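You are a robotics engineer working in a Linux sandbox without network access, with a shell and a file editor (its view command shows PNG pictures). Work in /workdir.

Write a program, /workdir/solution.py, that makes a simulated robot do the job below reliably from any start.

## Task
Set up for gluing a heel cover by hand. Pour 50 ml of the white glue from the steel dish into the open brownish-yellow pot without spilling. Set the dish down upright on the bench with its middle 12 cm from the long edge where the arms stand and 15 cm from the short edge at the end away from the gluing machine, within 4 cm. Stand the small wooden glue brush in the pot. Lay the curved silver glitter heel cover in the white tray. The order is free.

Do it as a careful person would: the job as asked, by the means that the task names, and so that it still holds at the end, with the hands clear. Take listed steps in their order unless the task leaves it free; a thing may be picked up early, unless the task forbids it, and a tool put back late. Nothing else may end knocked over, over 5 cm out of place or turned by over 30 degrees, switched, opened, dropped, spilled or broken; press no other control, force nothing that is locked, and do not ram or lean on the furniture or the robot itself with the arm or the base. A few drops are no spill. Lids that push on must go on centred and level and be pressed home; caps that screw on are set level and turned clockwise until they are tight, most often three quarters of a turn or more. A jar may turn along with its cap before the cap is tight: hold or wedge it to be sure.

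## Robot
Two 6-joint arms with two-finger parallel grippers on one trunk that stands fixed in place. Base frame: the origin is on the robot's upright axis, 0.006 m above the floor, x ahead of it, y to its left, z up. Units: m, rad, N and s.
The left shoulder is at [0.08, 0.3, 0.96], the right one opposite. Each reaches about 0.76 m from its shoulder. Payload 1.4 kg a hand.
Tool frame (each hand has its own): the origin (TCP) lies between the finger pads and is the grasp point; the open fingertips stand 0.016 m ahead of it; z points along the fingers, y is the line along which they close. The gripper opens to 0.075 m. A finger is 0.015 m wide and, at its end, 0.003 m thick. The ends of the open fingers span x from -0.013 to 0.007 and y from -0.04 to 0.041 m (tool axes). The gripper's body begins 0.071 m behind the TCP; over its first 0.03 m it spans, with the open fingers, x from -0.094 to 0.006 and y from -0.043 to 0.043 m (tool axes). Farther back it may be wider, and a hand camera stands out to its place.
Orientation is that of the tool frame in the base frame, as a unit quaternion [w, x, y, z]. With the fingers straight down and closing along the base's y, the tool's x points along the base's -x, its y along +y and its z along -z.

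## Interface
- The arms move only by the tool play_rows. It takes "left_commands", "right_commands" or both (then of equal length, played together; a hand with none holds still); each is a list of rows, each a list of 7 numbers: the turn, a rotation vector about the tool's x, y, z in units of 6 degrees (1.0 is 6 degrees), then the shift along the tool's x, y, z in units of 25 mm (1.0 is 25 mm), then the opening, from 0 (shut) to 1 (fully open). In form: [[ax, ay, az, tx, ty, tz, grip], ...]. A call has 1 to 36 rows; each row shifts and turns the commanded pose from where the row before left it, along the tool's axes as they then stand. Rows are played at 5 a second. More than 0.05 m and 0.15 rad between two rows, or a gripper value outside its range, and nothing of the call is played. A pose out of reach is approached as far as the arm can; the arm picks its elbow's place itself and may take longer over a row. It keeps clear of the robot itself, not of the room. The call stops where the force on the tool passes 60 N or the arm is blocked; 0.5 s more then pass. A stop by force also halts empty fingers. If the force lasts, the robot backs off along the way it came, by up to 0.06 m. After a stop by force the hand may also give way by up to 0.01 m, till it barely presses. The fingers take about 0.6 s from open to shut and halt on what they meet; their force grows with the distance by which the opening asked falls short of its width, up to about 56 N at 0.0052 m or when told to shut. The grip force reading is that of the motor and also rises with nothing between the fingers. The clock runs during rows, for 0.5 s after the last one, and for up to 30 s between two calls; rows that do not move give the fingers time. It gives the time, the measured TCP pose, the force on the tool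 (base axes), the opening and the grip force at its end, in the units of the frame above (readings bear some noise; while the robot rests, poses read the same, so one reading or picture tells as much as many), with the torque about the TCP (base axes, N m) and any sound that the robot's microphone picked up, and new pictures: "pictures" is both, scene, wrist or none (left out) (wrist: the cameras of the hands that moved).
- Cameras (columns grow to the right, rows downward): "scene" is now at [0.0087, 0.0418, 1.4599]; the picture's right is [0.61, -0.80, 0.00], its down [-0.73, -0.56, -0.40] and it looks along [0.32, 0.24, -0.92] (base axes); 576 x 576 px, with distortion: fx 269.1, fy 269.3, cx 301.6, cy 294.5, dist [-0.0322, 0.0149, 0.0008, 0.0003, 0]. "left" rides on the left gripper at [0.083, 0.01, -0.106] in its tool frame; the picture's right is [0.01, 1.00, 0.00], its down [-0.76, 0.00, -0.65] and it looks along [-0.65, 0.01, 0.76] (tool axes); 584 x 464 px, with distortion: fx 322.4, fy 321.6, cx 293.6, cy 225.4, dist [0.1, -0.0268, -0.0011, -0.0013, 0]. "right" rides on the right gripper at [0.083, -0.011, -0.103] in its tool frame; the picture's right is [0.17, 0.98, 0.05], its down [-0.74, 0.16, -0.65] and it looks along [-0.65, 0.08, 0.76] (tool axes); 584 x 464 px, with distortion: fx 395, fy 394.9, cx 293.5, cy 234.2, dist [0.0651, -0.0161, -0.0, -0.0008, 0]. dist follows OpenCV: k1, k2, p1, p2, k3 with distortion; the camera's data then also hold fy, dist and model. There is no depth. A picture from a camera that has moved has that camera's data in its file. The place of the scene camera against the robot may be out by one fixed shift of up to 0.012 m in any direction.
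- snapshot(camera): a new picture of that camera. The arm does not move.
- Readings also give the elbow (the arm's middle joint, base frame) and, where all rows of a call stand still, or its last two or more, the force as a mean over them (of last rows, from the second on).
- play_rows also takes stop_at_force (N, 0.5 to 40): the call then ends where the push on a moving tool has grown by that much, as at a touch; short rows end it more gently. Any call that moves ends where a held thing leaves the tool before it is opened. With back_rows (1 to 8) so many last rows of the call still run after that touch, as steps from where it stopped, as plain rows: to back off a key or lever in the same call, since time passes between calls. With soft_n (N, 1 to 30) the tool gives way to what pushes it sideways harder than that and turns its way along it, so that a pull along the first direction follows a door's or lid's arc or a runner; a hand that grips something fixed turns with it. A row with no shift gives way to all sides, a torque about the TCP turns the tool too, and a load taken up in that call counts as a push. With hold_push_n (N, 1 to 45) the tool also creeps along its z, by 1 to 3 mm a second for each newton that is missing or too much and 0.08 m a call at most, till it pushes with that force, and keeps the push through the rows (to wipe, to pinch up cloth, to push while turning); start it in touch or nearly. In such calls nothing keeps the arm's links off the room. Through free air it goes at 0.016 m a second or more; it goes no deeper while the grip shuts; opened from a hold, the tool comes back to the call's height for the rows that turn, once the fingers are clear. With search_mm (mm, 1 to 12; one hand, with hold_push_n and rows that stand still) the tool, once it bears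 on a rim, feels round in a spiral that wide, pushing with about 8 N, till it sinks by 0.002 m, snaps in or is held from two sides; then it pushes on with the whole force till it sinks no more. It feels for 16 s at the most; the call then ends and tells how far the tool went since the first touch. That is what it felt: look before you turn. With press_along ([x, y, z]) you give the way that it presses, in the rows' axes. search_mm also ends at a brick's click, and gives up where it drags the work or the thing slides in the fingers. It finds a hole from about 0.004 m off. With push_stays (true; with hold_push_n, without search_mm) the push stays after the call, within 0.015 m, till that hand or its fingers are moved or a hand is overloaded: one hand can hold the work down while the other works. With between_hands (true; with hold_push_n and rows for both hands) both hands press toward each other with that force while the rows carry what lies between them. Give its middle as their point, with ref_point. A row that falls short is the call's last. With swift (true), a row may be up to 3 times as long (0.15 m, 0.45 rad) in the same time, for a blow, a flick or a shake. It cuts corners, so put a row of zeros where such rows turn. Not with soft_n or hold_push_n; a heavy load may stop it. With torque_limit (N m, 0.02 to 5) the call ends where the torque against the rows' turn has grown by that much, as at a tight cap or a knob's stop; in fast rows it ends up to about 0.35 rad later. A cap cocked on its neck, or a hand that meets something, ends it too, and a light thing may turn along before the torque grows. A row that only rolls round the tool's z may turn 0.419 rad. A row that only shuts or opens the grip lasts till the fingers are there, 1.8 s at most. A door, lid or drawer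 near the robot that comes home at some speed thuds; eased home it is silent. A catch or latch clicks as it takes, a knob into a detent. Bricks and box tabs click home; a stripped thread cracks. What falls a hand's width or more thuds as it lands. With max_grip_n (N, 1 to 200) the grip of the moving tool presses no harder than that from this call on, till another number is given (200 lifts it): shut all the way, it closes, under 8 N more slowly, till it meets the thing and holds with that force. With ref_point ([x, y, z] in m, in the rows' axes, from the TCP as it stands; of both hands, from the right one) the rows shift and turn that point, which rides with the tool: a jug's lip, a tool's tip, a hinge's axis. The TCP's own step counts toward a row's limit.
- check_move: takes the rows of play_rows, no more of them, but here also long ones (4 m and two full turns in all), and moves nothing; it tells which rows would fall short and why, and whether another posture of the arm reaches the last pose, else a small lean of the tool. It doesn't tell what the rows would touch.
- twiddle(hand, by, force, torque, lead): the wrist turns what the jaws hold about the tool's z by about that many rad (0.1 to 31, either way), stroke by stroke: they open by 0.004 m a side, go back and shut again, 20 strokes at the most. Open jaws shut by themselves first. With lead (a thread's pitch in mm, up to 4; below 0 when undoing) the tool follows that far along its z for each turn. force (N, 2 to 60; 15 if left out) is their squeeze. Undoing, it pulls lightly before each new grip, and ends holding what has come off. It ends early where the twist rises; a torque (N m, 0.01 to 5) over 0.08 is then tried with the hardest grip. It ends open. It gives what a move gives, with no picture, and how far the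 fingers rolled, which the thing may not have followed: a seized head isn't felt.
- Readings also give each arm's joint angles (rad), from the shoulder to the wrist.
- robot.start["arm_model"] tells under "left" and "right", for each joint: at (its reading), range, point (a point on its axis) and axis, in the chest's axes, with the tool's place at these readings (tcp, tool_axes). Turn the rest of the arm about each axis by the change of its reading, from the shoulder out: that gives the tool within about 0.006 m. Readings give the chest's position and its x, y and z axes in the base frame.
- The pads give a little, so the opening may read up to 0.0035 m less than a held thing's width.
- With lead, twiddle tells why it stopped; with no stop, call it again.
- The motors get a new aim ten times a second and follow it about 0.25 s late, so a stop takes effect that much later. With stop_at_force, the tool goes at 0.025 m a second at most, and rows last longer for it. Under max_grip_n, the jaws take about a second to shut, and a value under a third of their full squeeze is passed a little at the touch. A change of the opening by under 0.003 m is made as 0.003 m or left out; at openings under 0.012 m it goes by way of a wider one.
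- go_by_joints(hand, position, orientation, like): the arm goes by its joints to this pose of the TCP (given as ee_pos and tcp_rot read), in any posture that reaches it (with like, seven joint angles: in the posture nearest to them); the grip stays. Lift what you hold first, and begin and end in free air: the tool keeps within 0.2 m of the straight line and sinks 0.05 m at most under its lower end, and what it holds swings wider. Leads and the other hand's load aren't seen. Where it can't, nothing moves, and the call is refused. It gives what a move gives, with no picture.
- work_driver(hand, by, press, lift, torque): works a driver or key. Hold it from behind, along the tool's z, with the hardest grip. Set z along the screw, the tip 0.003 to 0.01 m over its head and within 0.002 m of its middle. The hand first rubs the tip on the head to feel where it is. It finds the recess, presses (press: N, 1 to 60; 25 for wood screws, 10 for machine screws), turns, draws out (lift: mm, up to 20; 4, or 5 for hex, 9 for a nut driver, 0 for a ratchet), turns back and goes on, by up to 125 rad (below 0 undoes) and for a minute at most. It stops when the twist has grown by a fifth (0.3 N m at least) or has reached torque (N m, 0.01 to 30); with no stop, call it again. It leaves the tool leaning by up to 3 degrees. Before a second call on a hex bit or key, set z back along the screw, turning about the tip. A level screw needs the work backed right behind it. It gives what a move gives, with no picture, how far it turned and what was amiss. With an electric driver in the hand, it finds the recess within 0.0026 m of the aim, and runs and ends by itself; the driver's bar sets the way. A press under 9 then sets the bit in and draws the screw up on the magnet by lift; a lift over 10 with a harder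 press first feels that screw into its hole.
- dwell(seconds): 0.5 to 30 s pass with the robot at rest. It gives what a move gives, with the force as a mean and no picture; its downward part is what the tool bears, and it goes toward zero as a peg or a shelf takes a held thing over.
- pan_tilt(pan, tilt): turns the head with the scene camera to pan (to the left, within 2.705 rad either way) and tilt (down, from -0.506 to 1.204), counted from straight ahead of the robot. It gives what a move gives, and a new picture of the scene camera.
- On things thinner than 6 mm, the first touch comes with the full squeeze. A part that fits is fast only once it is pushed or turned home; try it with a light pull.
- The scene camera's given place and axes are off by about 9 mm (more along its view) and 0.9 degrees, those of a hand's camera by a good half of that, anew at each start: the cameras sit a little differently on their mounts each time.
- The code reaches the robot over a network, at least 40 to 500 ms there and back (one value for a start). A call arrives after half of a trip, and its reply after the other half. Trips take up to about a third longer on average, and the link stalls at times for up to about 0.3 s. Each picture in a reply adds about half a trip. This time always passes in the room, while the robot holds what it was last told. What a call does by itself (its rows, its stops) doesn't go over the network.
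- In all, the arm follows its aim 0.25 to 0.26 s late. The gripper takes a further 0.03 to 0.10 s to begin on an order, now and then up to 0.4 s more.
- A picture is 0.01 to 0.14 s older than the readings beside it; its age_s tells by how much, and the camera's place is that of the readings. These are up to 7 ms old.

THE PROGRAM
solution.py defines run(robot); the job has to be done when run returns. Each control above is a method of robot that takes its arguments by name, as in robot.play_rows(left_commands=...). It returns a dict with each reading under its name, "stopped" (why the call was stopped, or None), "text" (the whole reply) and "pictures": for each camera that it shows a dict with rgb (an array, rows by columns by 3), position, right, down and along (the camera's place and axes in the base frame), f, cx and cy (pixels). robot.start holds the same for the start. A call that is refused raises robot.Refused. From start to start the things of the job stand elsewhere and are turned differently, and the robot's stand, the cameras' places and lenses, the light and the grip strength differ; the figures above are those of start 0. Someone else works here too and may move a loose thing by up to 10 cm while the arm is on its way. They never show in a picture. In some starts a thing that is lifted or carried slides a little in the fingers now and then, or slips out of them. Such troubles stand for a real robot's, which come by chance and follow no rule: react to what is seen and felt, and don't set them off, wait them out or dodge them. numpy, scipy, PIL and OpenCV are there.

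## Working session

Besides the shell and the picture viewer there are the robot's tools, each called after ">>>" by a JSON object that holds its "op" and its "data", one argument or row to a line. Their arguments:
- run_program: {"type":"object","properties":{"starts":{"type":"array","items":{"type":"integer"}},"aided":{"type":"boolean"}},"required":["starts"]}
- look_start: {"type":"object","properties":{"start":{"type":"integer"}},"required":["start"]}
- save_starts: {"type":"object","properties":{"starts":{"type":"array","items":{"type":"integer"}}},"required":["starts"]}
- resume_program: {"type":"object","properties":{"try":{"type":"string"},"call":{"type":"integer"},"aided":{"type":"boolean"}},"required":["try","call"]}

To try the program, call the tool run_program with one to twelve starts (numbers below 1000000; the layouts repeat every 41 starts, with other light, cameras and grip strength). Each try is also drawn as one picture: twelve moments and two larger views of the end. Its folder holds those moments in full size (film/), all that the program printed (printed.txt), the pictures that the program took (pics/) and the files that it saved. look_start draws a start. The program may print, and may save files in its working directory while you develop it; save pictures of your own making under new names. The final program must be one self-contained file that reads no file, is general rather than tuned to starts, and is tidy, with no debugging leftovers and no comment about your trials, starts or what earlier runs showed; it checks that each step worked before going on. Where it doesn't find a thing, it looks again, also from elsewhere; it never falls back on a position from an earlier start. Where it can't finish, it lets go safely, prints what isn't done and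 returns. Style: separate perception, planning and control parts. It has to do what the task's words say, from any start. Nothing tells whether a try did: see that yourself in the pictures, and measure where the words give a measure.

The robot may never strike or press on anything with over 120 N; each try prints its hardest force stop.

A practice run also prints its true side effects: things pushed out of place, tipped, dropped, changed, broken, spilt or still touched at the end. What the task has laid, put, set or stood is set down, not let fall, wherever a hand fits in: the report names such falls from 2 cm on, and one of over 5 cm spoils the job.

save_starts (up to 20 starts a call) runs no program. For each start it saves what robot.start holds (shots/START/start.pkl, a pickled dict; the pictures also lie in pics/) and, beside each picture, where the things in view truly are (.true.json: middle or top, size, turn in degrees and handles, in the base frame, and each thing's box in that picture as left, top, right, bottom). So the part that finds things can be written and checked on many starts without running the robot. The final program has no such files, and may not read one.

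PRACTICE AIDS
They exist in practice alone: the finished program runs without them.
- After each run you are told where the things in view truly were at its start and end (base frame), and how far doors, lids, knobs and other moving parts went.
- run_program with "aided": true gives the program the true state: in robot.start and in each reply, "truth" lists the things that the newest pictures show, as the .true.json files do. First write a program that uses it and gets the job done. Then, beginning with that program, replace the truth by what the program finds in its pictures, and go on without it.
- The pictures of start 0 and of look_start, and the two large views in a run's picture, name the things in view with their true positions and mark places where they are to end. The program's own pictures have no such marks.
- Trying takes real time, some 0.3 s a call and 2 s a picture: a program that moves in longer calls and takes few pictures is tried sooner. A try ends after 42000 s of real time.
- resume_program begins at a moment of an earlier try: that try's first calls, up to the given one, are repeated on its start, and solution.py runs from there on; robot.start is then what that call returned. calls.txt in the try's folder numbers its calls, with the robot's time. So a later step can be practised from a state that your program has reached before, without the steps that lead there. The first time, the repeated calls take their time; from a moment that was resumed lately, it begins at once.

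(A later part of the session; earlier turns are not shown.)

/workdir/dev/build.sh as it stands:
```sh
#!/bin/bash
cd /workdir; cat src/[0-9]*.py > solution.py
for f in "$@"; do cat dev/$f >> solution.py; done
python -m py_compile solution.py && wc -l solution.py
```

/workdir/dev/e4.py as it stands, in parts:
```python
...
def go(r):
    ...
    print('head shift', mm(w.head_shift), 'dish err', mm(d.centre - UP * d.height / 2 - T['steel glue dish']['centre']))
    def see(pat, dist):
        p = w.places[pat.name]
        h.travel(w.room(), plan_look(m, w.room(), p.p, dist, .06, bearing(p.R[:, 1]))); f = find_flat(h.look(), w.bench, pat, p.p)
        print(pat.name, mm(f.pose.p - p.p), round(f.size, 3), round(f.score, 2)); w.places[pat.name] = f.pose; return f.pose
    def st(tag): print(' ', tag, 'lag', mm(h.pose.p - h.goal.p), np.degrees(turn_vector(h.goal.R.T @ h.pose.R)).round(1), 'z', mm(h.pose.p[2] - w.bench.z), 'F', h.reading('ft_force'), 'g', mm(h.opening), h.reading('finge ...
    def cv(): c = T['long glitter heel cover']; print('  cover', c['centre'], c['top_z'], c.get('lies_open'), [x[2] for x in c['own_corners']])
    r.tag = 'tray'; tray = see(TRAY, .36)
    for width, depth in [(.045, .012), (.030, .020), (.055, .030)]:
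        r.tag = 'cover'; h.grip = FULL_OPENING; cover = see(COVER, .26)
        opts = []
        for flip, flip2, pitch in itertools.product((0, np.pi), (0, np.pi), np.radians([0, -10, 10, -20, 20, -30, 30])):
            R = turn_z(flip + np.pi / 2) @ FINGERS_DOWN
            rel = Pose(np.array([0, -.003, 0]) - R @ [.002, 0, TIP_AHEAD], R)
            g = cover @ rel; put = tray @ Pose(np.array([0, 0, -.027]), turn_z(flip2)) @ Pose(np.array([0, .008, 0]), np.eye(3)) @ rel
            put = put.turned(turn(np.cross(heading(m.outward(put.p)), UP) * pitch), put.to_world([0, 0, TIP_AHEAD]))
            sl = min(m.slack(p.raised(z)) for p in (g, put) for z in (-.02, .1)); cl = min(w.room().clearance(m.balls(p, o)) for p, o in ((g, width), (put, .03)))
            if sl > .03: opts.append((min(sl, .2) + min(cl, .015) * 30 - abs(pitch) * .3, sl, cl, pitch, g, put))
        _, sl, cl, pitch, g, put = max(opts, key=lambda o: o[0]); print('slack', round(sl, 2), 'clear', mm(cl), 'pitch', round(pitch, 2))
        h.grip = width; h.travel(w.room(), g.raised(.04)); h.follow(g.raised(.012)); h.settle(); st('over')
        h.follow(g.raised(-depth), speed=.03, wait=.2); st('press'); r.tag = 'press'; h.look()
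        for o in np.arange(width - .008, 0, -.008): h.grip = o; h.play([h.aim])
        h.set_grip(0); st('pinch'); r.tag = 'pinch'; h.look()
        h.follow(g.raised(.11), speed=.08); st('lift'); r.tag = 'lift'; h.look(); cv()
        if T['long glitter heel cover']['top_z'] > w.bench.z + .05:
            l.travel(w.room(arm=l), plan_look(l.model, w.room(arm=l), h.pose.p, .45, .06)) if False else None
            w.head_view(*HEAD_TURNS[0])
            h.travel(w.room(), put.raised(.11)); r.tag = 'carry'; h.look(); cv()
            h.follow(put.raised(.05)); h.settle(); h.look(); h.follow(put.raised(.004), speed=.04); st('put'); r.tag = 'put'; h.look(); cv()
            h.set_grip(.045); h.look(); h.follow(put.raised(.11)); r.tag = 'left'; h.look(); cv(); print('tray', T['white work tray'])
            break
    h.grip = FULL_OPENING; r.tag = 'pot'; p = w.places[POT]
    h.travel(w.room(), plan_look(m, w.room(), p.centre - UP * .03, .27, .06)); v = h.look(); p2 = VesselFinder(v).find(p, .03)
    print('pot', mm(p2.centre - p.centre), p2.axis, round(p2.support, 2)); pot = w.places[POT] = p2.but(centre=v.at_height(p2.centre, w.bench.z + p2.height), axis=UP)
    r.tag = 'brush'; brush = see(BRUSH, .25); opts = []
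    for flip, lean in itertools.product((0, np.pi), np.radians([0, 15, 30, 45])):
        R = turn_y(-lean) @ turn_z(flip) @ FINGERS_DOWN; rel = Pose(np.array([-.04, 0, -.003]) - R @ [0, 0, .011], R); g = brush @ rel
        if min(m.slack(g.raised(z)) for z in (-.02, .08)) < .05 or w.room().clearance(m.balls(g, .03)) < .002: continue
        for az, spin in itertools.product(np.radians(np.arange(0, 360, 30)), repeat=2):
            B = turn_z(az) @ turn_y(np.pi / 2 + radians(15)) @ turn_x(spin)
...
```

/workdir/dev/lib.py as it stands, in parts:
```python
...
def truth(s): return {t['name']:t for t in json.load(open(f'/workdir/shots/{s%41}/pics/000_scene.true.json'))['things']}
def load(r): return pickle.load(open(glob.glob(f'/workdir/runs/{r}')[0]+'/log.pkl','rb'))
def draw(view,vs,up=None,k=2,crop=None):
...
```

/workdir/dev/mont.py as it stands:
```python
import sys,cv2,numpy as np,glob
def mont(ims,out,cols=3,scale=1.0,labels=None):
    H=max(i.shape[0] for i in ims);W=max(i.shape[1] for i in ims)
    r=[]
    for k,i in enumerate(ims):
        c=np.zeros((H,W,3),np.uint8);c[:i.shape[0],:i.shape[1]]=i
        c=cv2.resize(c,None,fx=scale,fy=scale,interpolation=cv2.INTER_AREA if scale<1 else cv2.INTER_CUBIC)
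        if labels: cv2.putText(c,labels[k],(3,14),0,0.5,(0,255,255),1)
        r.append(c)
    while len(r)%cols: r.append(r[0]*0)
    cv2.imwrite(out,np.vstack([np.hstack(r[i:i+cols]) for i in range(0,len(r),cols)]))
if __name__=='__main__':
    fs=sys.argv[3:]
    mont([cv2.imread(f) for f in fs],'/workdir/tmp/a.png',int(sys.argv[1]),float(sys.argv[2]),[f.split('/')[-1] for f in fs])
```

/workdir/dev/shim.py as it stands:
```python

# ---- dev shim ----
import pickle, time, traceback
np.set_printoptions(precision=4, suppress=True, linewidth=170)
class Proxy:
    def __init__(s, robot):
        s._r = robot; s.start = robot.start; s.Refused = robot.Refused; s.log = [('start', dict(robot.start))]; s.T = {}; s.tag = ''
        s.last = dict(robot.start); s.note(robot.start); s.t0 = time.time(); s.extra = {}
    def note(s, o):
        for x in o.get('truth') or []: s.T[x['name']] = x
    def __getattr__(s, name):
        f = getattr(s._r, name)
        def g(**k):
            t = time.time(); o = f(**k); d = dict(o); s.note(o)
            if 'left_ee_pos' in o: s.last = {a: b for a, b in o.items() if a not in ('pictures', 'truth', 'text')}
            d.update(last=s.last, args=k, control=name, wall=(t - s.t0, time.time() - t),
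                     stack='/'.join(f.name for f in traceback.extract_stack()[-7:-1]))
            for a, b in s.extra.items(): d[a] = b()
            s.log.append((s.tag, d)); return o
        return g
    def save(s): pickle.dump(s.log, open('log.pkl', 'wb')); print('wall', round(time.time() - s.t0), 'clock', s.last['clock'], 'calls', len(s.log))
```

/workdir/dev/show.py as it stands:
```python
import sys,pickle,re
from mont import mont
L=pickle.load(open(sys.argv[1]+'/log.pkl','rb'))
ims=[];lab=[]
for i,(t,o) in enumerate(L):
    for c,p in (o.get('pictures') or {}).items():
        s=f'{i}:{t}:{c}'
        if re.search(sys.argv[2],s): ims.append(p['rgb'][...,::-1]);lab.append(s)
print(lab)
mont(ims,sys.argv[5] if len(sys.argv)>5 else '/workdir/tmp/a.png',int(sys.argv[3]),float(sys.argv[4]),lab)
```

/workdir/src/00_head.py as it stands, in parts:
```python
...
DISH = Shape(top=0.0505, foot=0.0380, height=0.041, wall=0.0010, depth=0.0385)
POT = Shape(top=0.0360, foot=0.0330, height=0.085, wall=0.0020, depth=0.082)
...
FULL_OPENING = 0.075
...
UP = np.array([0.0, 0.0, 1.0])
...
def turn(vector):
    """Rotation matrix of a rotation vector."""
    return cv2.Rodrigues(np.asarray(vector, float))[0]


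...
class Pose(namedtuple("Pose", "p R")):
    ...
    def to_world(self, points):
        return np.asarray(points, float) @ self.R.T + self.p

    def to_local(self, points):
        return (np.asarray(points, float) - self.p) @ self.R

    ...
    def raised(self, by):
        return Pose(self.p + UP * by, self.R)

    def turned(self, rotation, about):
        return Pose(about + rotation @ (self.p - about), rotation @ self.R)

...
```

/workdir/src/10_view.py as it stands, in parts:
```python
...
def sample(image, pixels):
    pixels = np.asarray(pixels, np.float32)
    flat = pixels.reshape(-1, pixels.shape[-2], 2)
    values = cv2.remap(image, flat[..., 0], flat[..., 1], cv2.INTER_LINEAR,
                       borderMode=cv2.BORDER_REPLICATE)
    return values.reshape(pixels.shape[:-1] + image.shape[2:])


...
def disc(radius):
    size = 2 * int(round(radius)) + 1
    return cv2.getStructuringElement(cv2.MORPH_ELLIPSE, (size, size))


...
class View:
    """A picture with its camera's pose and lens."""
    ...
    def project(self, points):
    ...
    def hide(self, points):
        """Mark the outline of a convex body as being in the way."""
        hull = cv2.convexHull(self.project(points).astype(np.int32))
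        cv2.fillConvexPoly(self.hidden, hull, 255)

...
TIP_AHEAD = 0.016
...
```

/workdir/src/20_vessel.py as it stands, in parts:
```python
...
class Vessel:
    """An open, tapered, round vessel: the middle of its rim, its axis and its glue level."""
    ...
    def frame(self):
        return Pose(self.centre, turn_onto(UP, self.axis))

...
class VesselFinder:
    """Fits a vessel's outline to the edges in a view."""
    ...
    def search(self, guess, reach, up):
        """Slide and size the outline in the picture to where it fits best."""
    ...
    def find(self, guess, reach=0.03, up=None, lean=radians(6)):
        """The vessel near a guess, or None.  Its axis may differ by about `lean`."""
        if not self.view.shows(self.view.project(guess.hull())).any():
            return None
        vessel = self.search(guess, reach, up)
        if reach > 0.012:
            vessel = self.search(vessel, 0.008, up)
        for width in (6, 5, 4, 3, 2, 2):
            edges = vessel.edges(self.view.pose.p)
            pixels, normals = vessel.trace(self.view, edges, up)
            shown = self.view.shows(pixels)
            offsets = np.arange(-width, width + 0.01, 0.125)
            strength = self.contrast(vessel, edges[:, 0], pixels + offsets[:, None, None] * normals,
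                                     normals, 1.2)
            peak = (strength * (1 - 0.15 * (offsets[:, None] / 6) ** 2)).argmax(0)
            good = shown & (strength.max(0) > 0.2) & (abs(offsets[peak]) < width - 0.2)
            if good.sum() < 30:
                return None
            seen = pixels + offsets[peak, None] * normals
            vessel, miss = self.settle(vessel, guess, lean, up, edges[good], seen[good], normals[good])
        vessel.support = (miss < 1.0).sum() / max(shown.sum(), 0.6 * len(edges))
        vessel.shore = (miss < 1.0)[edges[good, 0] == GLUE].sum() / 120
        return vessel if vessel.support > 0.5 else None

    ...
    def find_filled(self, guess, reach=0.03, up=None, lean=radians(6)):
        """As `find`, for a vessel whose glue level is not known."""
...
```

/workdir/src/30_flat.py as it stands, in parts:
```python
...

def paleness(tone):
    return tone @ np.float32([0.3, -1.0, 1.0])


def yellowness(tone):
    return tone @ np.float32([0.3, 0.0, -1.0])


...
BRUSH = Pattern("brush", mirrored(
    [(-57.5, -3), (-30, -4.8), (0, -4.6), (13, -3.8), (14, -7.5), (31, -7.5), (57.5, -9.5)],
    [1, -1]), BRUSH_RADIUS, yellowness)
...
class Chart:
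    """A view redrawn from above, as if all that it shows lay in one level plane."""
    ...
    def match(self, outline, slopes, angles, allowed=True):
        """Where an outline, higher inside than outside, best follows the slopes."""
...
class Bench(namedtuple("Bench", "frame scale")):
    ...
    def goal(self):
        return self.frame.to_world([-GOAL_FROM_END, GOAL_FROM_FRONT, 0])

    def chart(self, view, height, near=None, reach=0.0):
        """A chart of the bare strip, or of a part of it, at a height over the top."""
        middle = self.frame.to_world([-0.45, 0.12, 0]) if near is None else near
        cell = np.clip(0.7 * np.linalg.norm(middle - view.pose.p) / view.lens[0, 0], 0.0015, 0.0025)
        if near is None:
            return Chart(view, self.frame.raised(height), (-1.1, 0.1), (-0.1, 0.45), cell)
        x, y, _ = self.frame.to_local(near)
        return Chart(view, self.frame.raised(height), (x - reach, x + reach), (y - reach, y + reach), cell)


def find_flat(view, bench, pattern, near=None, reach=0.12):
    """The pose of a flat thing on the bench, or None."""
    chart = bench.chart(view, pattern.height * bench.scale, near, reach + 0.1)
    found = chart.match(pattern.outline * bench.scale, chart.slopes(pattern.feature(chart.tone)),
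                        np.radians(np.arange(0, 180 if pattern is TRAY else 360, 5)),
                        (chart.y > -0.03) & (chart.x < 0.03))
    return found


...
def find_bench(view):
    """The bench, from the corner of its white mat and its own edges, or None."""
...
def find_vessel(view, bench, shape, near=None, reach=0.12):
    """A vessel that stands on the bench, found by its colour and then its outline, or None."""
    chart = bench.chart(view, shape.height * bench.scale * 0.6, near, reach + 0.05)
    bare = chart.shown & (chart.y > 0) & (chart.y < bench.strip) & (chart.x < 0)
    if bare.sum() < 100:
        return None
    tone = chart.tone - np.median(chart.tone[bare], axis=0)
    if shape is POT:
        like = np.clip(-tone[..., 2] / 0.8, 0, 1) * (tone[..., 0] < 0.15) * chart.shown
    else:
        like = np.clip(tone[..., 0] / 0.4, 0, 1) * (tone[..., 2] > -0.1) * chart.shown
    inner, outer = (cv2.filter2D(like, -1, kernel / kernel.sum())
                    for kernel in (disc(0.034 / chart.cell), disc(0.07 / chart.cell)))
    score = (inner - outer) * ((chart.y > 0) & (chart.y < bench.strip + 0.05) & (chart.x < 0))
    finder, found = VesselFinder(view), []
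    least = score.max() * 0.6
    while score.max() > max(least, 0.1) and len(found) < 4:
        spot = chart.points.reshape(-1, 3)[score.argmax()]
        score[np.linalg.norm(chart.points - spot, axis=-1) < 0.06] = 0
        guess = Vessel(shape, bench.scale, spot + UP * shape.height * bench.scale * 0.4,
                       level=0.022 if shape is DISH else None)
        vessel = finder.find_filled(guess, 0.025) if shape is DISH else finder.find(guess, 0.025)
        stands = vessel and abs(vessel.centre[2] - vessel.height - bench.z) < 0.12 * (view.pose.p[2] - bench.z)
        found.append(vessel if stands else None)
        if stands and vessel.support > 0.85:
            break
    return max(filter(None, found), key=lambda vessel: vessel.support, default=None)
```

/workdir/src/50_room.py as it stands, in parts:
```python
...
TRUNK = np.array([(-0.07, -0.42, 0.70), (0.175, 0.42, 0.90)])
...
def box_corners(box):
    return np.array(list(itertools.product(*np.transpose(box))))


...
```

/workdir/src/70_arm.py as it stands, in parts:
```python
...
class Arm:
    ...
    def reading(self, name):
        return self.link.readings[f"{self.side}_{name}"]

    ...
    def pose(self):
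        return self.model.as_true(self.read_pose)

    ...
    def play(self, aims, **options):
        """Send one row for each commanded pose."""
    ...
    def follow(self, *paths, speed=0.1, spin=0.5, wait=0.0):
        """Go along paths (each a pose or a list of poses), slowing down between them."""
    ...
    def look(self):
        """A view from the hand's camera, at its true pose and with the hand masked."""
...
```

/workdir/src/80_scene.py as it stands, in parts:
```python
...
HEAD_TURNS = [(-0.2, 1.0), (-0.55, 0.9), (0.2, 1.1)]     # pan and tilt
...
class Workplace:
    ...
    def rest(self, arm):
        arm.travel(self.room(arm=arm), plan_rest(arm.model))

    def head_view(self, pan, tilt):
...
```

```bash
cd /workdir && python - <<'E'
p='src/30_flat.py'; s=open(p).read()
s=s.replace('''def paleness(tone):
    return tone @ np.float32([0.3, -1.0, 1.0])


def yellowness(tone):
    return tone @ np.float32([0.3, 0.0, -1.0])
''','''def paleness(tone):
    return np.maximum(tone @ np.float32([0.3, -1.0, 1.0]), -0.05)


def yellowness(tone):
    return np.maximum(tone @ np.float32([0.3, 0.0, -1.0]), -0.05)
''')
a=s.index("    def chart(self, view, height"); b=s.index("def find_flat")
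s=s[:a]+'''    def chart(self, view, height, near=None, reach=0.0):
        """A chart of the bare strip, or of a part of it, with tones taken against the wood's."""
        middle = self.frame.to_world([-0.5, 0.15, 0]) if near is None else near
        cell = np.clip(0.7 * np.linalg.norm(middle - view.pose.p) / view.lens[0, 0], 0.0015, 0.0025)
        x, y, _ = self.frame.to_local(middle)
        wide, deep = (0.6, 0.28) if near is None else (reach, reach)
        chart = Chart(view, self.frame.raised(height), (x - wide, x + wide), (y - deep, y + deep), cell)
        bare = chart.tone[chart.shown & (chart.y > 0) & (chart.y < self.strip) & (chart.x < 0)]
        if len(bare) < 500:
            return None
        warmth = bare[:, 1] - bare[:, 2]
        chart.tone -= np.median(bare[warmth >= np.percentile(warmth, 25)], axis=0)
        return chart


'''+s[b:]
s=s.replace('''near, reach + 0.1)
''','''near, reach + 0.1)
    if chart is None:
        return None
''')
a=s.index("    bare = chart.shown & (chart.y > 0) & (chart.y < bench.strip)"); 
s=s[:a]+'''    if chart is None:
        return None
    if shape is POT:
        like = np.clip(-chart.tone[..., 2] / 0.8, 0, 1) * (chart.tone[..., 0] < 0.15) * chart.shown
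    else:
        like = np.clip(paleness(chart.tone) / 0.25, 0, 1) * chart.shown
    inner, outer = (cv2.filter2D(like, -1, kernel / kernel.sum())
                    for kernel in (disc(shape.top * 0.95 / chart.cell), disc(shape.top * 1.5 / chart.cell)))
    score = (inner - outer) * ((chart.y > 0) & (chart.y < bench.strip + 0.05) & (chart.x < 0))
    finder, found = VesselFinder(view), []
    while score.max() > 0.1 and len(found) < 5:
        spot = chart.points.reshape(-1, 3)[score.argmax()]
        score[np.linalg.norm(chart.points - spot, axis=-1) < 0.06] = 0
        guess = Vessel(shape, bench.scale, spot + UP * shape.height * bench.scale * 0.4,
                       level=0.022 if shape is DISH else None)
        vessel = finder.find_filled(guess, 0.025) if shape is DISH else finder.find(guess, 0.025)
        if vessel and abs(vessel.centre[2] - guess.centre[2]) > 0.12 * (view.pose.p[2] - bench.z):
            vessel = None
        if vessel and vessel.support > 0.85:
            return vessel
        found.append(vessel)
    return max((v for v in found if v and v.support > 0.68), key=lambda v: v.support, default=None)


'''
open(p,'w').write(s)
E
cd dev; python t_scene.py all | sed 's/  */ /g'
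```

```text
005_start0 0 s 0.998 yaw 0.6 dish [ 2. -0.] 0.97 pot [ 1. -1.] 1.00 cover 12 0.83 brush 3 0.66 tray 12 0.72
005_start21 21 s 1.002 yaw 0.6 dish [ 2. -5.] 0.97 pot [-0. -9.] 0.90 cover 18 0.83 brush 403 0.78 tray 14 0.81
005_start9 9 s 1.014 yaw 1.1 dish [-5. 4.] 1.00 pot [-11. 5.] 0.88 cover 5 0.82 brush 9 0.69 tray 12 0.74
007_start1 1 s 1.001 yaw 0.5 dish NONE pot [-7. -3.] 1.00 cover 9 0.82 brush 5 0.66 tray 3 0.79
007_start26 26 s 0.994 yaw 0.0 dish [-9. -1.] 0.97 pot [-10. 1.] 1.00 cover 2 0.82 brush 9 0.69 tray 5 0.82
shot 1 s 0.997 yaw 0.1 dish NONE pot NONE cover 242 0.42 brush 660 0.48 tray 184 0.32
shot 2 s 0.999 yaw 1.2 dish [ 6. -1.] 0.98 pot [ 9. -2.] 0.99 cover 22 0.84 brush 13 0.67 tray 26 0.81
shot 3 s 0.994 yaw 1.0 dish [-13. -3.] 1.00 pot [-18. -4.] 1.00 cover 12 0.83 brush 14 0.68 tray 13 0.84
shot 6 s 1.006 yaw 0.7 dish [4. 6.] 0.99 pot [4. 7.] 0.99 cover 12 0.83 brush 9 0.66 tray 15 0.83
shot 10 s 1.025 yaw 1.0 dish [-15. 15.] 0.99 pot [-21. 22.] 0.94 cover 29 0.83 brush 33 0.68 tray 42 0.82
shot 13 s 1.035 yaw 4.7 dish NONE pot NONE cover 92 0.44 brush 799 0.51 tray 391 0.36
shot 16 s 1.010 yaw 0.4 dish [ 3. -5.] 1.00 pot [ 5. -6.] 1.00 cover 17 0.85 brush 8 0.63 tray 674 0.46
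shot 20 s 0.989 yaw 0.9 dish [ 10. -21.] 0.95 pot [ 18. -27.] 1.00 cover 44 0.85 brush 31 0.74 tray 41 0.81
shot 22 s 0.988 yaw 0.7 dish [ 11. -225.] 0.92 pot [ 10. -228.] 0.97 cover 241 0.80 brush 225 0.69 tray 233 0.79
shot 25 s 0.999 yaw 0.9 dish [ 9. -10.] 0.99 pot [ 13. -12.] 0.94 cover 30 0.83 brush 18 0.71 tray 30 0.82
shot 27 s 1.006 yaw 1.5 dish [12. -2.] 0.99 pot [17. -6.] 0.99 cover 28 0.84 brush 16 0.68 tray 29 0.80
shot 28 s 0.994 yaw 0.6 dish [ 18. -162.] 0.96 pot [ 18. -162.] 1.00 cover 173 0.77 brush 166 0.70 tray 162 0.81
shot 37 s 1.003 yaw 0.2 dish [-1. -1.] 0.99 pot [-3. -0.] 0.95 cover 8 0.84 brush 1 0.68 tray 5 0.84
shot 38 s 0.995 yaw 0.0 dish [ 3. -5.] 0.97 pot [ 3. -8.] 0.98 cover 20 0.84 brush 11 0.67 tray 18 0.81
shot 39 s 1.026 yaw 2.9 dish NONE pot NONE cover 129 0.46 brush 819 0.53 tray 135 0.50
```

```bash
cd /workdir/dev && python - <<'E' | sed 's/  */ /g'
from lib import *
ims=[]
g=lambda f:cv2.cvtColor(np.clip(f*300+50,0,255).astype(np.uint8),cv2.COLOR_GRAY2BGR)
for r,i,ft in [('007*t1',3,paleness),('005*t21',5,yellowness)]:
    L=load(r); v=View(L[i][1]['pictures']['scene']); v.hide(box_corners(TRUNK)); b=find_bench(v)
    ch=b.chart(v,.02); ims+=[sample(v.rgb,v.project(ch.points))[::-1,:,::-1],g(ft(ch.tone))[::-1]]
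    print(b.frame.to_local(find_flat(v,b,BRUSH).pose.p))
    if i==3:
        for e in (0,.01,.02,.03):
            x=VesselFinder(v).find_filled(Vessel(DISH,b.scale,truth(1)['steel glue dish']['centre']+np.array([.015,e,.033]),level=.022),.025); print(x and (x.centre,x.support,x.shore,x.level))
mont(ims,'../tmp/a.png',2,1.4)
E
```

```text
[-0.3783 0.0547 0.0049]
None
None
(array([ 0.5637, -0.2126, 0.7828]), np.float64(0.972972972972973), np.float64(0.5416666666666666), np.float64(0.02222907035563361))
(array([ 0.5637, -0.2126, 0.7828]), np.float64(0.967391304347826), np.float64(0.5333333333333333), np.float64(0.02234236267308923))
[-0.0301 -0.0613 0.005 ]
```

View /workdir/tmp/a.png

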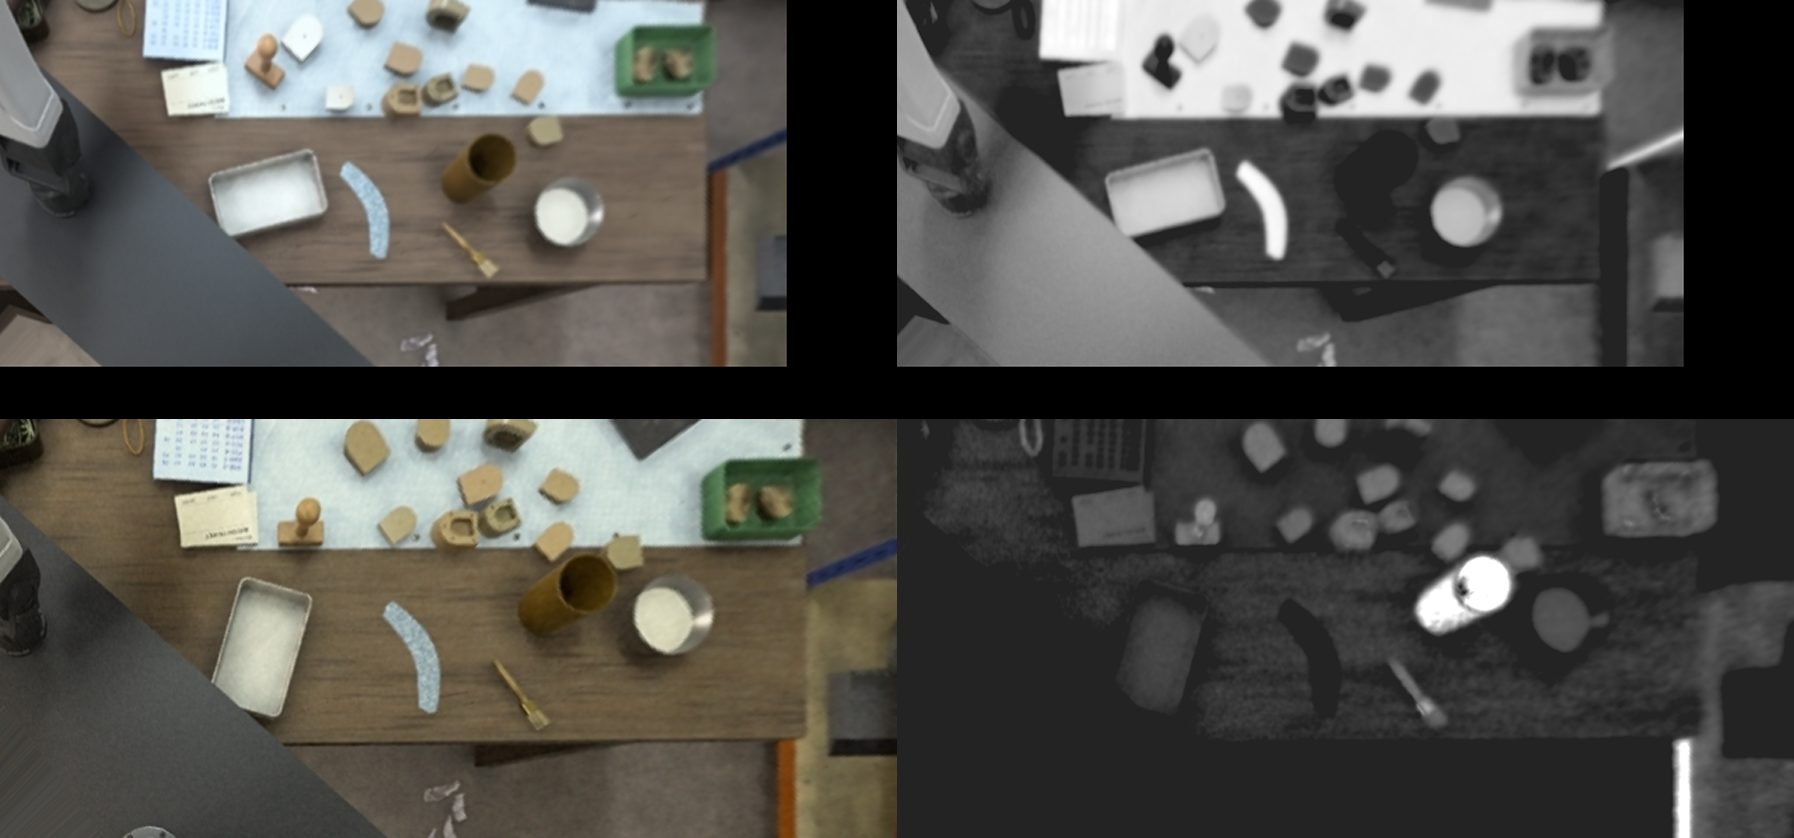

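```bash
cd /workdir/dev && python - <<'E' | sed 's/  */ /g'
from lib import *
L=load('007*t1'); v=View(L[3][1]['pictures']['scene']); v.hide(box_corners(TRUNK)); b=find_bench(v)
old=VesselFinder.find; ims=[]
def f(self,g,*a,**k):
    x=old(self,g,*a,**k); s=self.search(g,a[0],None); print(b.frame.to_local(g.centre),g.level,'->',b.frame.to_local(s.centre),x and (b.frame.to_local(x.centre),round(x.support,2),round(x.shore,2),x.level)); ims.append(draw(v,[x or s],k=8,crop=300)); return x
VesselFinder.find=f
find_vessel(v,b,DISH); mont(ims[:8],'../tmp/a.png',4,1)
E
```

```text
[-0.238 0.101 0.0403] 0.022 -> [-0.241 0.0991 0.0374] (array([-0.1697, 0.1369, -0.0839]), np.float64(0.98), np.float64(0.0), np.float64(0.0005915633399505467))
[-0.1697 0.1369 -0.0839] 0.01155 -> [-0.1664 0.136 -0.0819] (array([-0.1756, 0.134 , -0.0757]), np.float64(0.99), np.float64(0.0), np.float64(0.0005574186474816469))
[-0.238 0.101 0.0403] None -> [-0.2457 0.0967 0.0438] (array([-0.1691, 0.1372, -0.0848]), np.float64(0.98), np.float64(0.0), None)
[-0.1691 0.1372 -0.0848] 0.01155 -> [-0.1663 0.1361 -0.0819] (array([-0.1748, 0.1343, -0.0767]), np.float64(1.0), np.float64(0.0), np.float64(0.0005441288782342089))
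[-0.73 0.1288 0.0403] 0.022 -> [-0.6992 0.115 0.0625] (array([-0.701 , 0.0704, 0.1793]), np.float64(0.55), np.float64(0.27), np.float64(0.013624747855130443))
[-0.701 0.0704 0.1793] 0.013090000000000001 -> [-0.7013 0.0688 0.1819] (array([-0.7025, 0.0478, 0.2379]), np.float64(0.57), np.float64(0.33), np.float64(0.012304101700282604))
[-0.73 0.1288 0.0403] None -> [-0.6992 0.115 0.0625] (array([-0.6938, 0.0878, 0.1431]), np.float64(0.59), np.float64(0.0), None)
[-0.6938 0.0878 0.1431] 0.015785000000000004 -> [-0.6941 0.086 0.1455] (array([-0.7021, 0.0467, 0.2376]), np.float64(0.59), np.float64(0.36), np.float64(0.012078682869582164))
[-1.1 0.3106 0.0403] 0.022 -> [-1.1205 0.3174 0.0217] None
[-1.1 0.3106 0.0403] None -> [-1.0999 0.3364 0.0243] None
[-0.6508 0.1352 0.0403] 0.022 -> [-0.6619 0.1241 0.0606] (array([-0.6735, 0.1039, 0.1134]), np.float64(0.6), np.float64(0.38), np.float64(0.015373119701610913))
[-0.6735 0.1039 0.1134] 0.015015000000000002 -> [-0.6687 0.1029 0.1125] (array([-0.6798, 0.0721, 0.1912]), np.float64(0.53), np.float64(0.33), np.float64(0.014182756263636194))
[-0.6508 0.1352 0.0403] None -> [-0.6619 0.1241 0.0606] (array([-0.6625, 0.1308, 0.0493]), np.float64(0.57), np.float64(0.0), None)
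[-0.6625 0.1308 0.0493] 0.023100000000000013 -> [-0.663 0.1283 0.0514] (array([-0.6735, 0.1048, 0.1112]), np.float64(0.56), np.float64(0.37), np.float64(0.015517600261198337))
[-0.8048 0.2914 0.0403] 0.022 -> [-0.8027 0.2868 0.0372] (array([-0.8012, 0.2936, 0.0255]), np.float64(0.59), np.float64(0.24), np.float64(0.00880809525385353))
[-0.8012 0.2936 0.0255] 0.01155 -> [-0.8035 0.2926 0.0285] (array([-0.8006, 0.2893, 0.032 ]), np.float64(0.59), np.float64(0.22), np.float64(0.007296083971470717))
[-0.8048 0.2914 0.0403] None -> [-0.801 0.2891 0.0286] (array([-0.8014, 0.2946, 0.0244]), np.float64(0.64), np.float64(0.0), None)
[-0.8014 0.2946 0.0244] 0.011935 -> [-0.8037 0.2936 0.0274] (array([-0.8012, 0.291 , 0.0295]), np.float64(0.59), np.float64(0.22), np.float64(0.007981651858340958))
```

View /workdir/tmp/a.png

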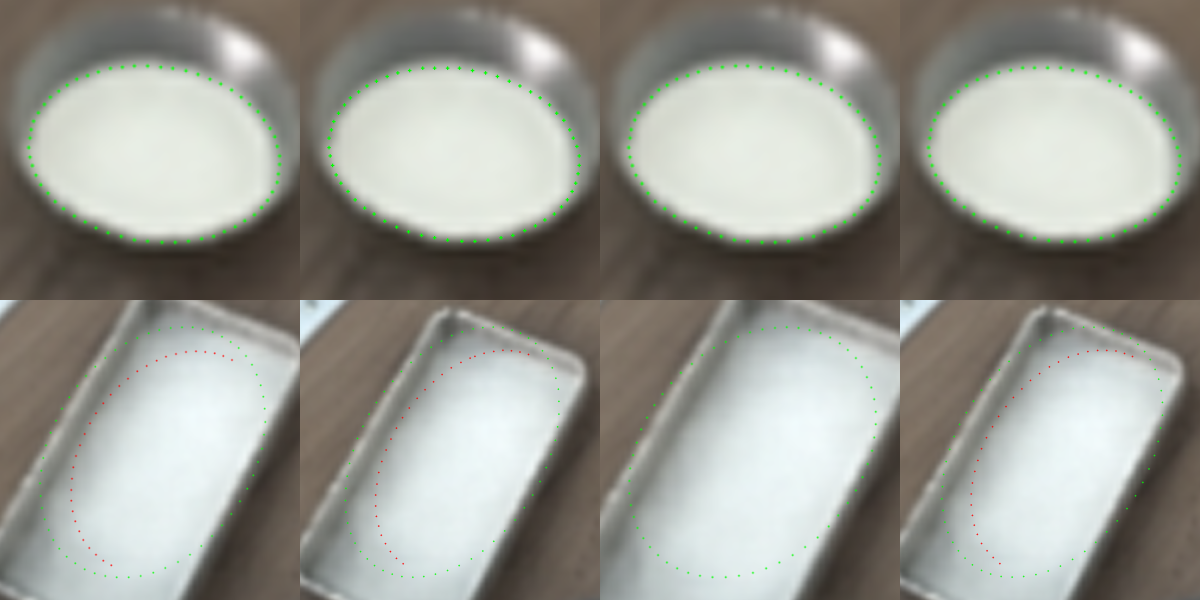

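```bash
cd /workdir && python - <<'E'
p='src/20_vessel.py'; s=open(p).read()
s=s.replace('''        for width in (6, 5, 4, 3, 2, 2):
''','''        size = vessel.radius / np.linalg.norm(vessel.centre - self.view.pose.p) * self.view.lens[0, 0]
        for width in np.minimum((6, 5, 4, 3, 2, 2), max(size * 0.1, 2)):
''')
open(p,'w').write(s)
p='src/30_flat.py'; s=open(p).read()
s=s.replace('''    found = chart.match(pattern.outline''','''    chart.shown &= (chart.y > -0.06) & (chart.x < -0.005)
    found = chart.match(pattern.outline''').replace("(chart.y > -0.03) & (chart.x < 0.03))","(chart.y > -0.015) & (chart.x < -0.04))")
open(p,'w').write(s)
p='dev/e4.py'; s=open(p).read()
s=s.replace("[(.045, .012), (.030, .020), (.055, .030)]","[(.06, .025), (.045, .035), (.07, .04)]")
s=s.replace('''st('press'); r.tag = 'press'; h.look()
        for o in np.arange(width - .008, 0, -.008): h.grip = o; h.play([h.aim])
''','''st('press'); r.tag = 'press'
        for k in range(6):
            M = h.pose.R[:, 0] @ h.reading('moment')
            if abs(M) < .05: break
            h.follow(h.goal.turned(turn(h.pose.R[:, 0] * radians(np.clip(M * 2.5, -1, 1))), h.goal.to_world([0, 0, TIP_AHEAD]))); st('bal')
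        h.look()
        for o in np.arange(width - .01, 0, -.01): h.grip = o; h.play([h.aim]); st('close'); h.look()
''')
s=s.replace("'F', h.reading('ft_force'),","'F', h.reading('ft_force')[2], 'M', round(h.pose.R[:, 0] @ h.reading('moment'), 2),")
a=s.index("    h.grip = FULL_OPENING; r.tag = 'pot'"); s=s[:a]+"    w.rest(h); r.tag = 'end'; w.head_view(*HEAD_TURNS[0])\n"
open('dev/e5.py','w').write(s)
E
dev/build.sh shim.py e5.py; cd dev; python t_scene.py | sed 's/  */ /g'
```

```text
1189 solution.py
005_start0 0 s 0.998 yaw 0.6 dish [ 2. -0.] 0.97 pot [ 1. -1.] 1.00 cover 12 0.83 brush 3 0.66 tray 12 0.72
005_start21 21 s 1.002 yaw 0.6 dish [ 2. -5.] 0.97 pot [-0. -9.] 0.90 cover 18 0.83 brush 9 0.59 tray 14 0.81
005_start9 9 s 1.014 yaw 1.1 dish [-6. 4.] 0.99 pot [-11. 5.] 0.88 cover 5 0.82 brush 9 0.69 tray 12 0.74
007_start1 1 s 1.001 yaw 0.5 dish [-3. -2.] 0.97 pot [-7. -3.] 1.00 cover 9 0.82 brush 5 0.66 tray 3 0.79
007_start26 26 s 0.994 yaw 0.0 dish [-9. -1.] 0.97 pot [-10. 1.] 1.00 cover 2 0.82 brush 9 0.69 tray 5 0.82
```

>>> {"op": "run_program", "data": {
  "starts": [2,5],
  "aided": true
}}

```text
start 2: the program ran to its end; ended at 73 s after 50 calls; force stops 0; side effects: none; picture: runs/008_start2/film.png
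truly, at the start (base frame, m): steel glue dish middle [0.608, -0.233, 0.775], turned -136.0 degrees; yellow glue pot middle [0.523, -0.073, 0.797], turned 43.0 degrees; bench back strip top [0.283, 0.106, 0.754], turned 138.0 degrees; glue brush middle [0.404, -0.115, 0.759], turned -112.0 degrees; long glitter heel cover middle [0.396, -0.009, 0.755], its own corners [[0.427, 0.016, 0.755], [0.399, 0.065, 0.755], [0.348, -0.065, 0.755], [0.403, -0.048, 0.755]], 100% lying open; white work tray middle [0.281, 0.089, 0.769], turned -20.0 degrees; rubber stamp middle [0.435, 0.221, 0.795], turned 137.0 degrees; batch card middle [0.316, 0.321, 0.763], turned 147.0 degrees; glued block of batch cards middle [0.317, 0.315, 0.759], turned 140.0 degrees; large shoe heel middle [0.491, 0.27, 0.767], turned 46.0 degrees; tally sheet middle [0.397, 0.43, 0.768], its own corners [[0.506, 0.446, 0.767], [0.418, 0.539, 0.767], [0.288, 0.414, 0.767], [0.377, 0.322, 0.767]], 100% lying open; tally book middle [0.409, 0.441, 0.762], turned 134.0 degrees; small shoe heel middle [0.523, 0.139, 0.764], turned 6.0 degrees; yellow pull ring middle [0.273, 0.476, 0.757], turned 114.0 degrees; large shoe heel middle [0.587, 0.427, 0.78], turned 114.0 degrees; medium shoe heel middle [0.598, 0.201, 0.765], turned -147.0 degrees
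truly, at the end (base frame, m): steel glue dish middle [0.608, -0.233, 0.775], turned -136.0 degrees; yellow glue pot middle [0.523, -0.073, 0.797], turned 43.0 degrees; bench back strip top [0.283, 0.106, 0.754], turned 138.0 degrees; glue brush middle [0.404, -0.115, 0.759], turned -112.0 degrees; long glitter heel cover middle [0.281, 0.084, 0.762], its own corners [[0.263, 0.112, 0.759], [0.214, 0.083, 0.759], [0.331, 0.042, 0.759], [0.312, 0.095, 0.759]], 100% lying open; white work tray middle [0.281, 0.089, 0.769], turned -20.0 degrees; tally sheet middle [0.397, 0.43, 0.768], its own corners [[0.506, 0.446, 0.767], [0.418, 0.539, 0.767], [0.288, 0.414, 0.767], [0.377, 0.322, 0.767]], 100% lying open; tally book middle [0.409, 0.441, 0.762], turned 134.0 degrees; batch card middle [0.316, 0.321, 0.763], turned 147.0 degrees; yellow pull ring middle [0.273, 0.476, 0.757], turned 114.0 degrees; glued block of batch cards middle [0.317, 0.315, 0.759], turned 140.0 degrees; glue pot lid middle [0.31, 0.553, 0.759], turned 138.0 degrees; rubber stamp middle [0.435, 0.221, 0.795], turned 137.0 degrees; wooden mallet middle [0.223, 0.597, 0.808], turned -161.0 degrees; large shoe heel middle [0.491, 0.27, 0.767], turned 46.0 degrees; tangle of rubber bands middle [0.176, 0.592, 0.774], turned 153.0 degrees
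scale head 1.0019 wrist 1.0054 true 1.0 droop [1.3 2.6 0. ] shift [[ 3.  -5.6  2.7]]
head shift [11.9  5.4  3. ] dish err [-3.4 -3.7 -0.1]
tray [ -2.  -17.2   0.1] 0.991 0.85
heel cover [  0.3 -10.2   0. ] 1.015 0.83
slack 0.24 clear 2.3 pitch 0.17
  over lag [-0.   0.6  0.2] [-0.8 -0.5  0.1] z 29.2 F 2.2 M 0.05 g 60.0 0.0
  press lag [-0.1  0.7 25.3] [-0.8 -0.4  0.1] z 17.3 F 10.4 M 0.32 g 60.1 1.3
  bal lag [ 0.1  0.5 25. ] [-0.9  0.1 -0. ] z 17.0 F 11.6 M 0.34 g 60.0 0.2
  bal lag [-0.9  1.8 25. ] [-1.1  0.3 -0.2] z 17.0 F 10.6 M 0.17 g 60.0 0.1
  bal lag [-0.6  1.4 25.2] [-1.5  0.3 -0.1] z 17.1 F 11.0 M 0.25 g 60.0 0.3
  bal lag [-0.7  1.9 24.9] [-1.2  0.8 -0.1] z 16.8 F 10.8 M -0.15 g 60.0 0.0
  bal lag [-0.7  1.8 25. ] [-1.   0.9 -0.1] z 16.9 F 12.0 M 0.16 g 60.0 0.2
  bal lag [-0.7  1.8 25. ] [-1.4  0.9 -0.2] z 16.9 F 10.0 M 0.17 g 60.0 0.1
  close lag [-0.7  1.8 25. ] [-1.4  0.9 -0.2] z 16.9 F 10.7 M 0.08 g 50.3 1.0
  close lag [-0.6  2.1 24.9] [-1.4  0.8 -0.2] z 16.8 F 10.3 M 0.03 g 38.1 1.4
  close lag [-0.3  2.2 24.8] [-1.6  0.7 -0.2] z 16.7 F 11.5 M -0.03 g 28.6 1.4
  close lag [-0.2  2.3 24.8] [-1.6  0.7 -0.2] z 16.7 F 11.3 M 0.05 g 18.9 1.5
  close lag [-0.   2.4 24.9] [-1.5  0.8 -0.1] z 16.8 F 10.9 M 0.09 g 10.1 1.4
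  pinch lag [ 0.3  3.  24.7] [-1.7  0.7 -0.2] z 16.6 F 10.3 M -0.07 g 6.4 33.7
  lift lag [ -3.6  -2.6 -14.7] [1.  0.4 0. ] z 112.3 F -1.4 M 0.0 g 6.3 31.9
  cover [0.393, -0.017, 0.834] 0.872 0.45 [0.84, 0.801, 0.811, 0.849]
  cover [0.285, 0.084, 0.846] 0.886 0.46 [0.854, 0.809, 0.822, 0.864]
  put lag [0.4 1.2 2.1] [-0.  -0.6  0.4] z 24.9 F 0.9 M -0.02 g 6.4 34.0
  cover [0.282, 0.086, 0.764] 0.788 0.84 [0.761, 0.759, 0.759, 0.766]
  cover [0.281, 0.084, 0.762] 0.777 1.0 [0.759, 0.759, 0.759, 0.759]
tray {'name': 'white work tray', 'centre': [0.281, 0.089, 0.769], 'size': [0.17, 0.1, 0.03], 'yaw': -20.0, 'tilt': 0, 'foot_top_z': [0.754, 0.784]}
wall 98 clock 73.2 calls 51

start 5: the program ran to its end; ended at 23 s after 11 calls; force stops 0; side effects: none; picture: runs/008_start5/film.png
truly, at the start (base frame, m): steel glue dish middle [0.699, -0.158, 0.749], turned 173.0 degrees; yellow glue pot middle [0.561, -0.026, 0.77], turned -29.0 degrees; bench back strip top [0.336, 0.114, 0.729], turned 141.0 degrees; glue brush middle [0.516, -0.128, 0.733], turned -65.0 degrees; long glitter heel cover middle [0.452, 0.009, 0.729], its own corners [[0.481, 0.034, 0.729], [0.451, 0.08, 0.729], [0.409, -0.049, 0.729], [0.461, -0.029, 0.729]], 100% lying open; white work tray middle [0.271, 0.148, 0.743], turned -58.0 degrees; rubber stamp middle [0.463, 0.22, 0.768], turned 118.0 degrees; glued block of batch cards middle [0.358, 0.319, 0.733], turned 143.0 degrees; batch card middle [0.357, 0.324, 0.737], turned 150.0 degrees; small shoe heel middle [0.56, 0.149, 0.738], turned -14.0 degrees; large shoe heel middle [0.593, 0.105, 0.736], turned 144.0 degrees; large shoe heel middle [0.546, 0.283, 0.741], turned 86.0 degrees
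truly, at the end (base frame, m): steel glue dish middle [0.699, -0.158, 0.749], turned 173.0 degrees; yellow glue pot middle [0.561, -0.026, 0.77], turned -29.0 degrees; bench back strip top [0.336, 0.114, 0.729], turned 141.0 degrees; glue brush middle [0.516, -0.128, 0.733], turned -65.0 degrees; long glitter heel cover middle [0.452, 0.009, 0.729], its own corners [[0.481, 0.034, 0.729], [0.451, 0.08, 0.729], [0.409, -0.049, 0.729], [0.461, -0.029, 0.729]], 100% lying open; white work tray middle [0.271, 0.148, 0.743], turned -58.0 degrees; large shoe heel middle [0.593, 0.105, 0.736], turned 144.0 degrees; small shoe heel middle [0.56, 0.149, 0.738], turned -14.0 degrees; rubber stamp middle [0.463, 0.22, 0.768], turned 118.0 degrees; medium shoe heel middle [0.65, 0.079, 0.735], turned 163.0 degrees; medium shoe heel middle [0.657, 0.13, 0.739], turned -20.0 degrees; batch card middle [0.357, 0.324, 0.737], turned 150.0 degrees; tally sheet middle [0.429, 0.435, 0.742], its own corners [[0.535, 0.456, 0.742], [0.443, 0.541, 0.742], [0.324, 0.413, 0.742], [0.415, 0.328, 0.742]], 100% lying open; yellow pull ring middle [0.346, 0.483, 0.731], turned 149.0 degrees; glued block of batch cards middle [0.358, 0.319, 0.733], turned 143.0 degrees; tally book middle [0.44, 0.446, 0.736], turned 137.0 degrees
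truly, parts that move: power knob turns from 0 (shut) to 90 (open) degrees: 0 at the start, 0 to 0 on the way, 0 at the end
scale head 0.9833 wrist 0.9971 true 0.9727 droop [-1.  -0.8  0. ] shift [[-6.6 -0.5  5.8]]
head shift [23.6  2.7 -8.7] dish err [1.9 2.1 0.1]
tray [-14.9   3.6   0.2] 1.006 0.86
heel cover [-9.3  1.5  0. ] 1.01 0.84
Traceback (most recent call last):
  File "solution.py", line 1130, in run
    try: go(r)
         ~~^^^
  File "solution.py", line 1171, in go
    _, sl, cl, pitch, g, put = max(opts, key=lambda o: o[0]); print('slack', round(sl, 2), 'clear', mm(cl), 'pitch', round(pitch, 2))
                               ~~~^^^^^^^^^^^^^^^^^^^^^^^^^^
ValueError: max() iterable argument is empty
wall 24 clock 23.3 calls 12
```

```bash
cd /workdir/dev && python show.py ../runs/008_start2 '(press|pinch|lift|carry|put|left|end):' 5 0.55
```

```text
['22:press:right', '24:press:right', '26:press:right', '28:press:right', '30:press:right', '32:press:right', '34:pinch:right', '36:lift:right', '37:lift:scene', '39:carry:right', '42:carry:right', '44:put:right', '46:put:right', '48:left:right', '50:end:scene']
```

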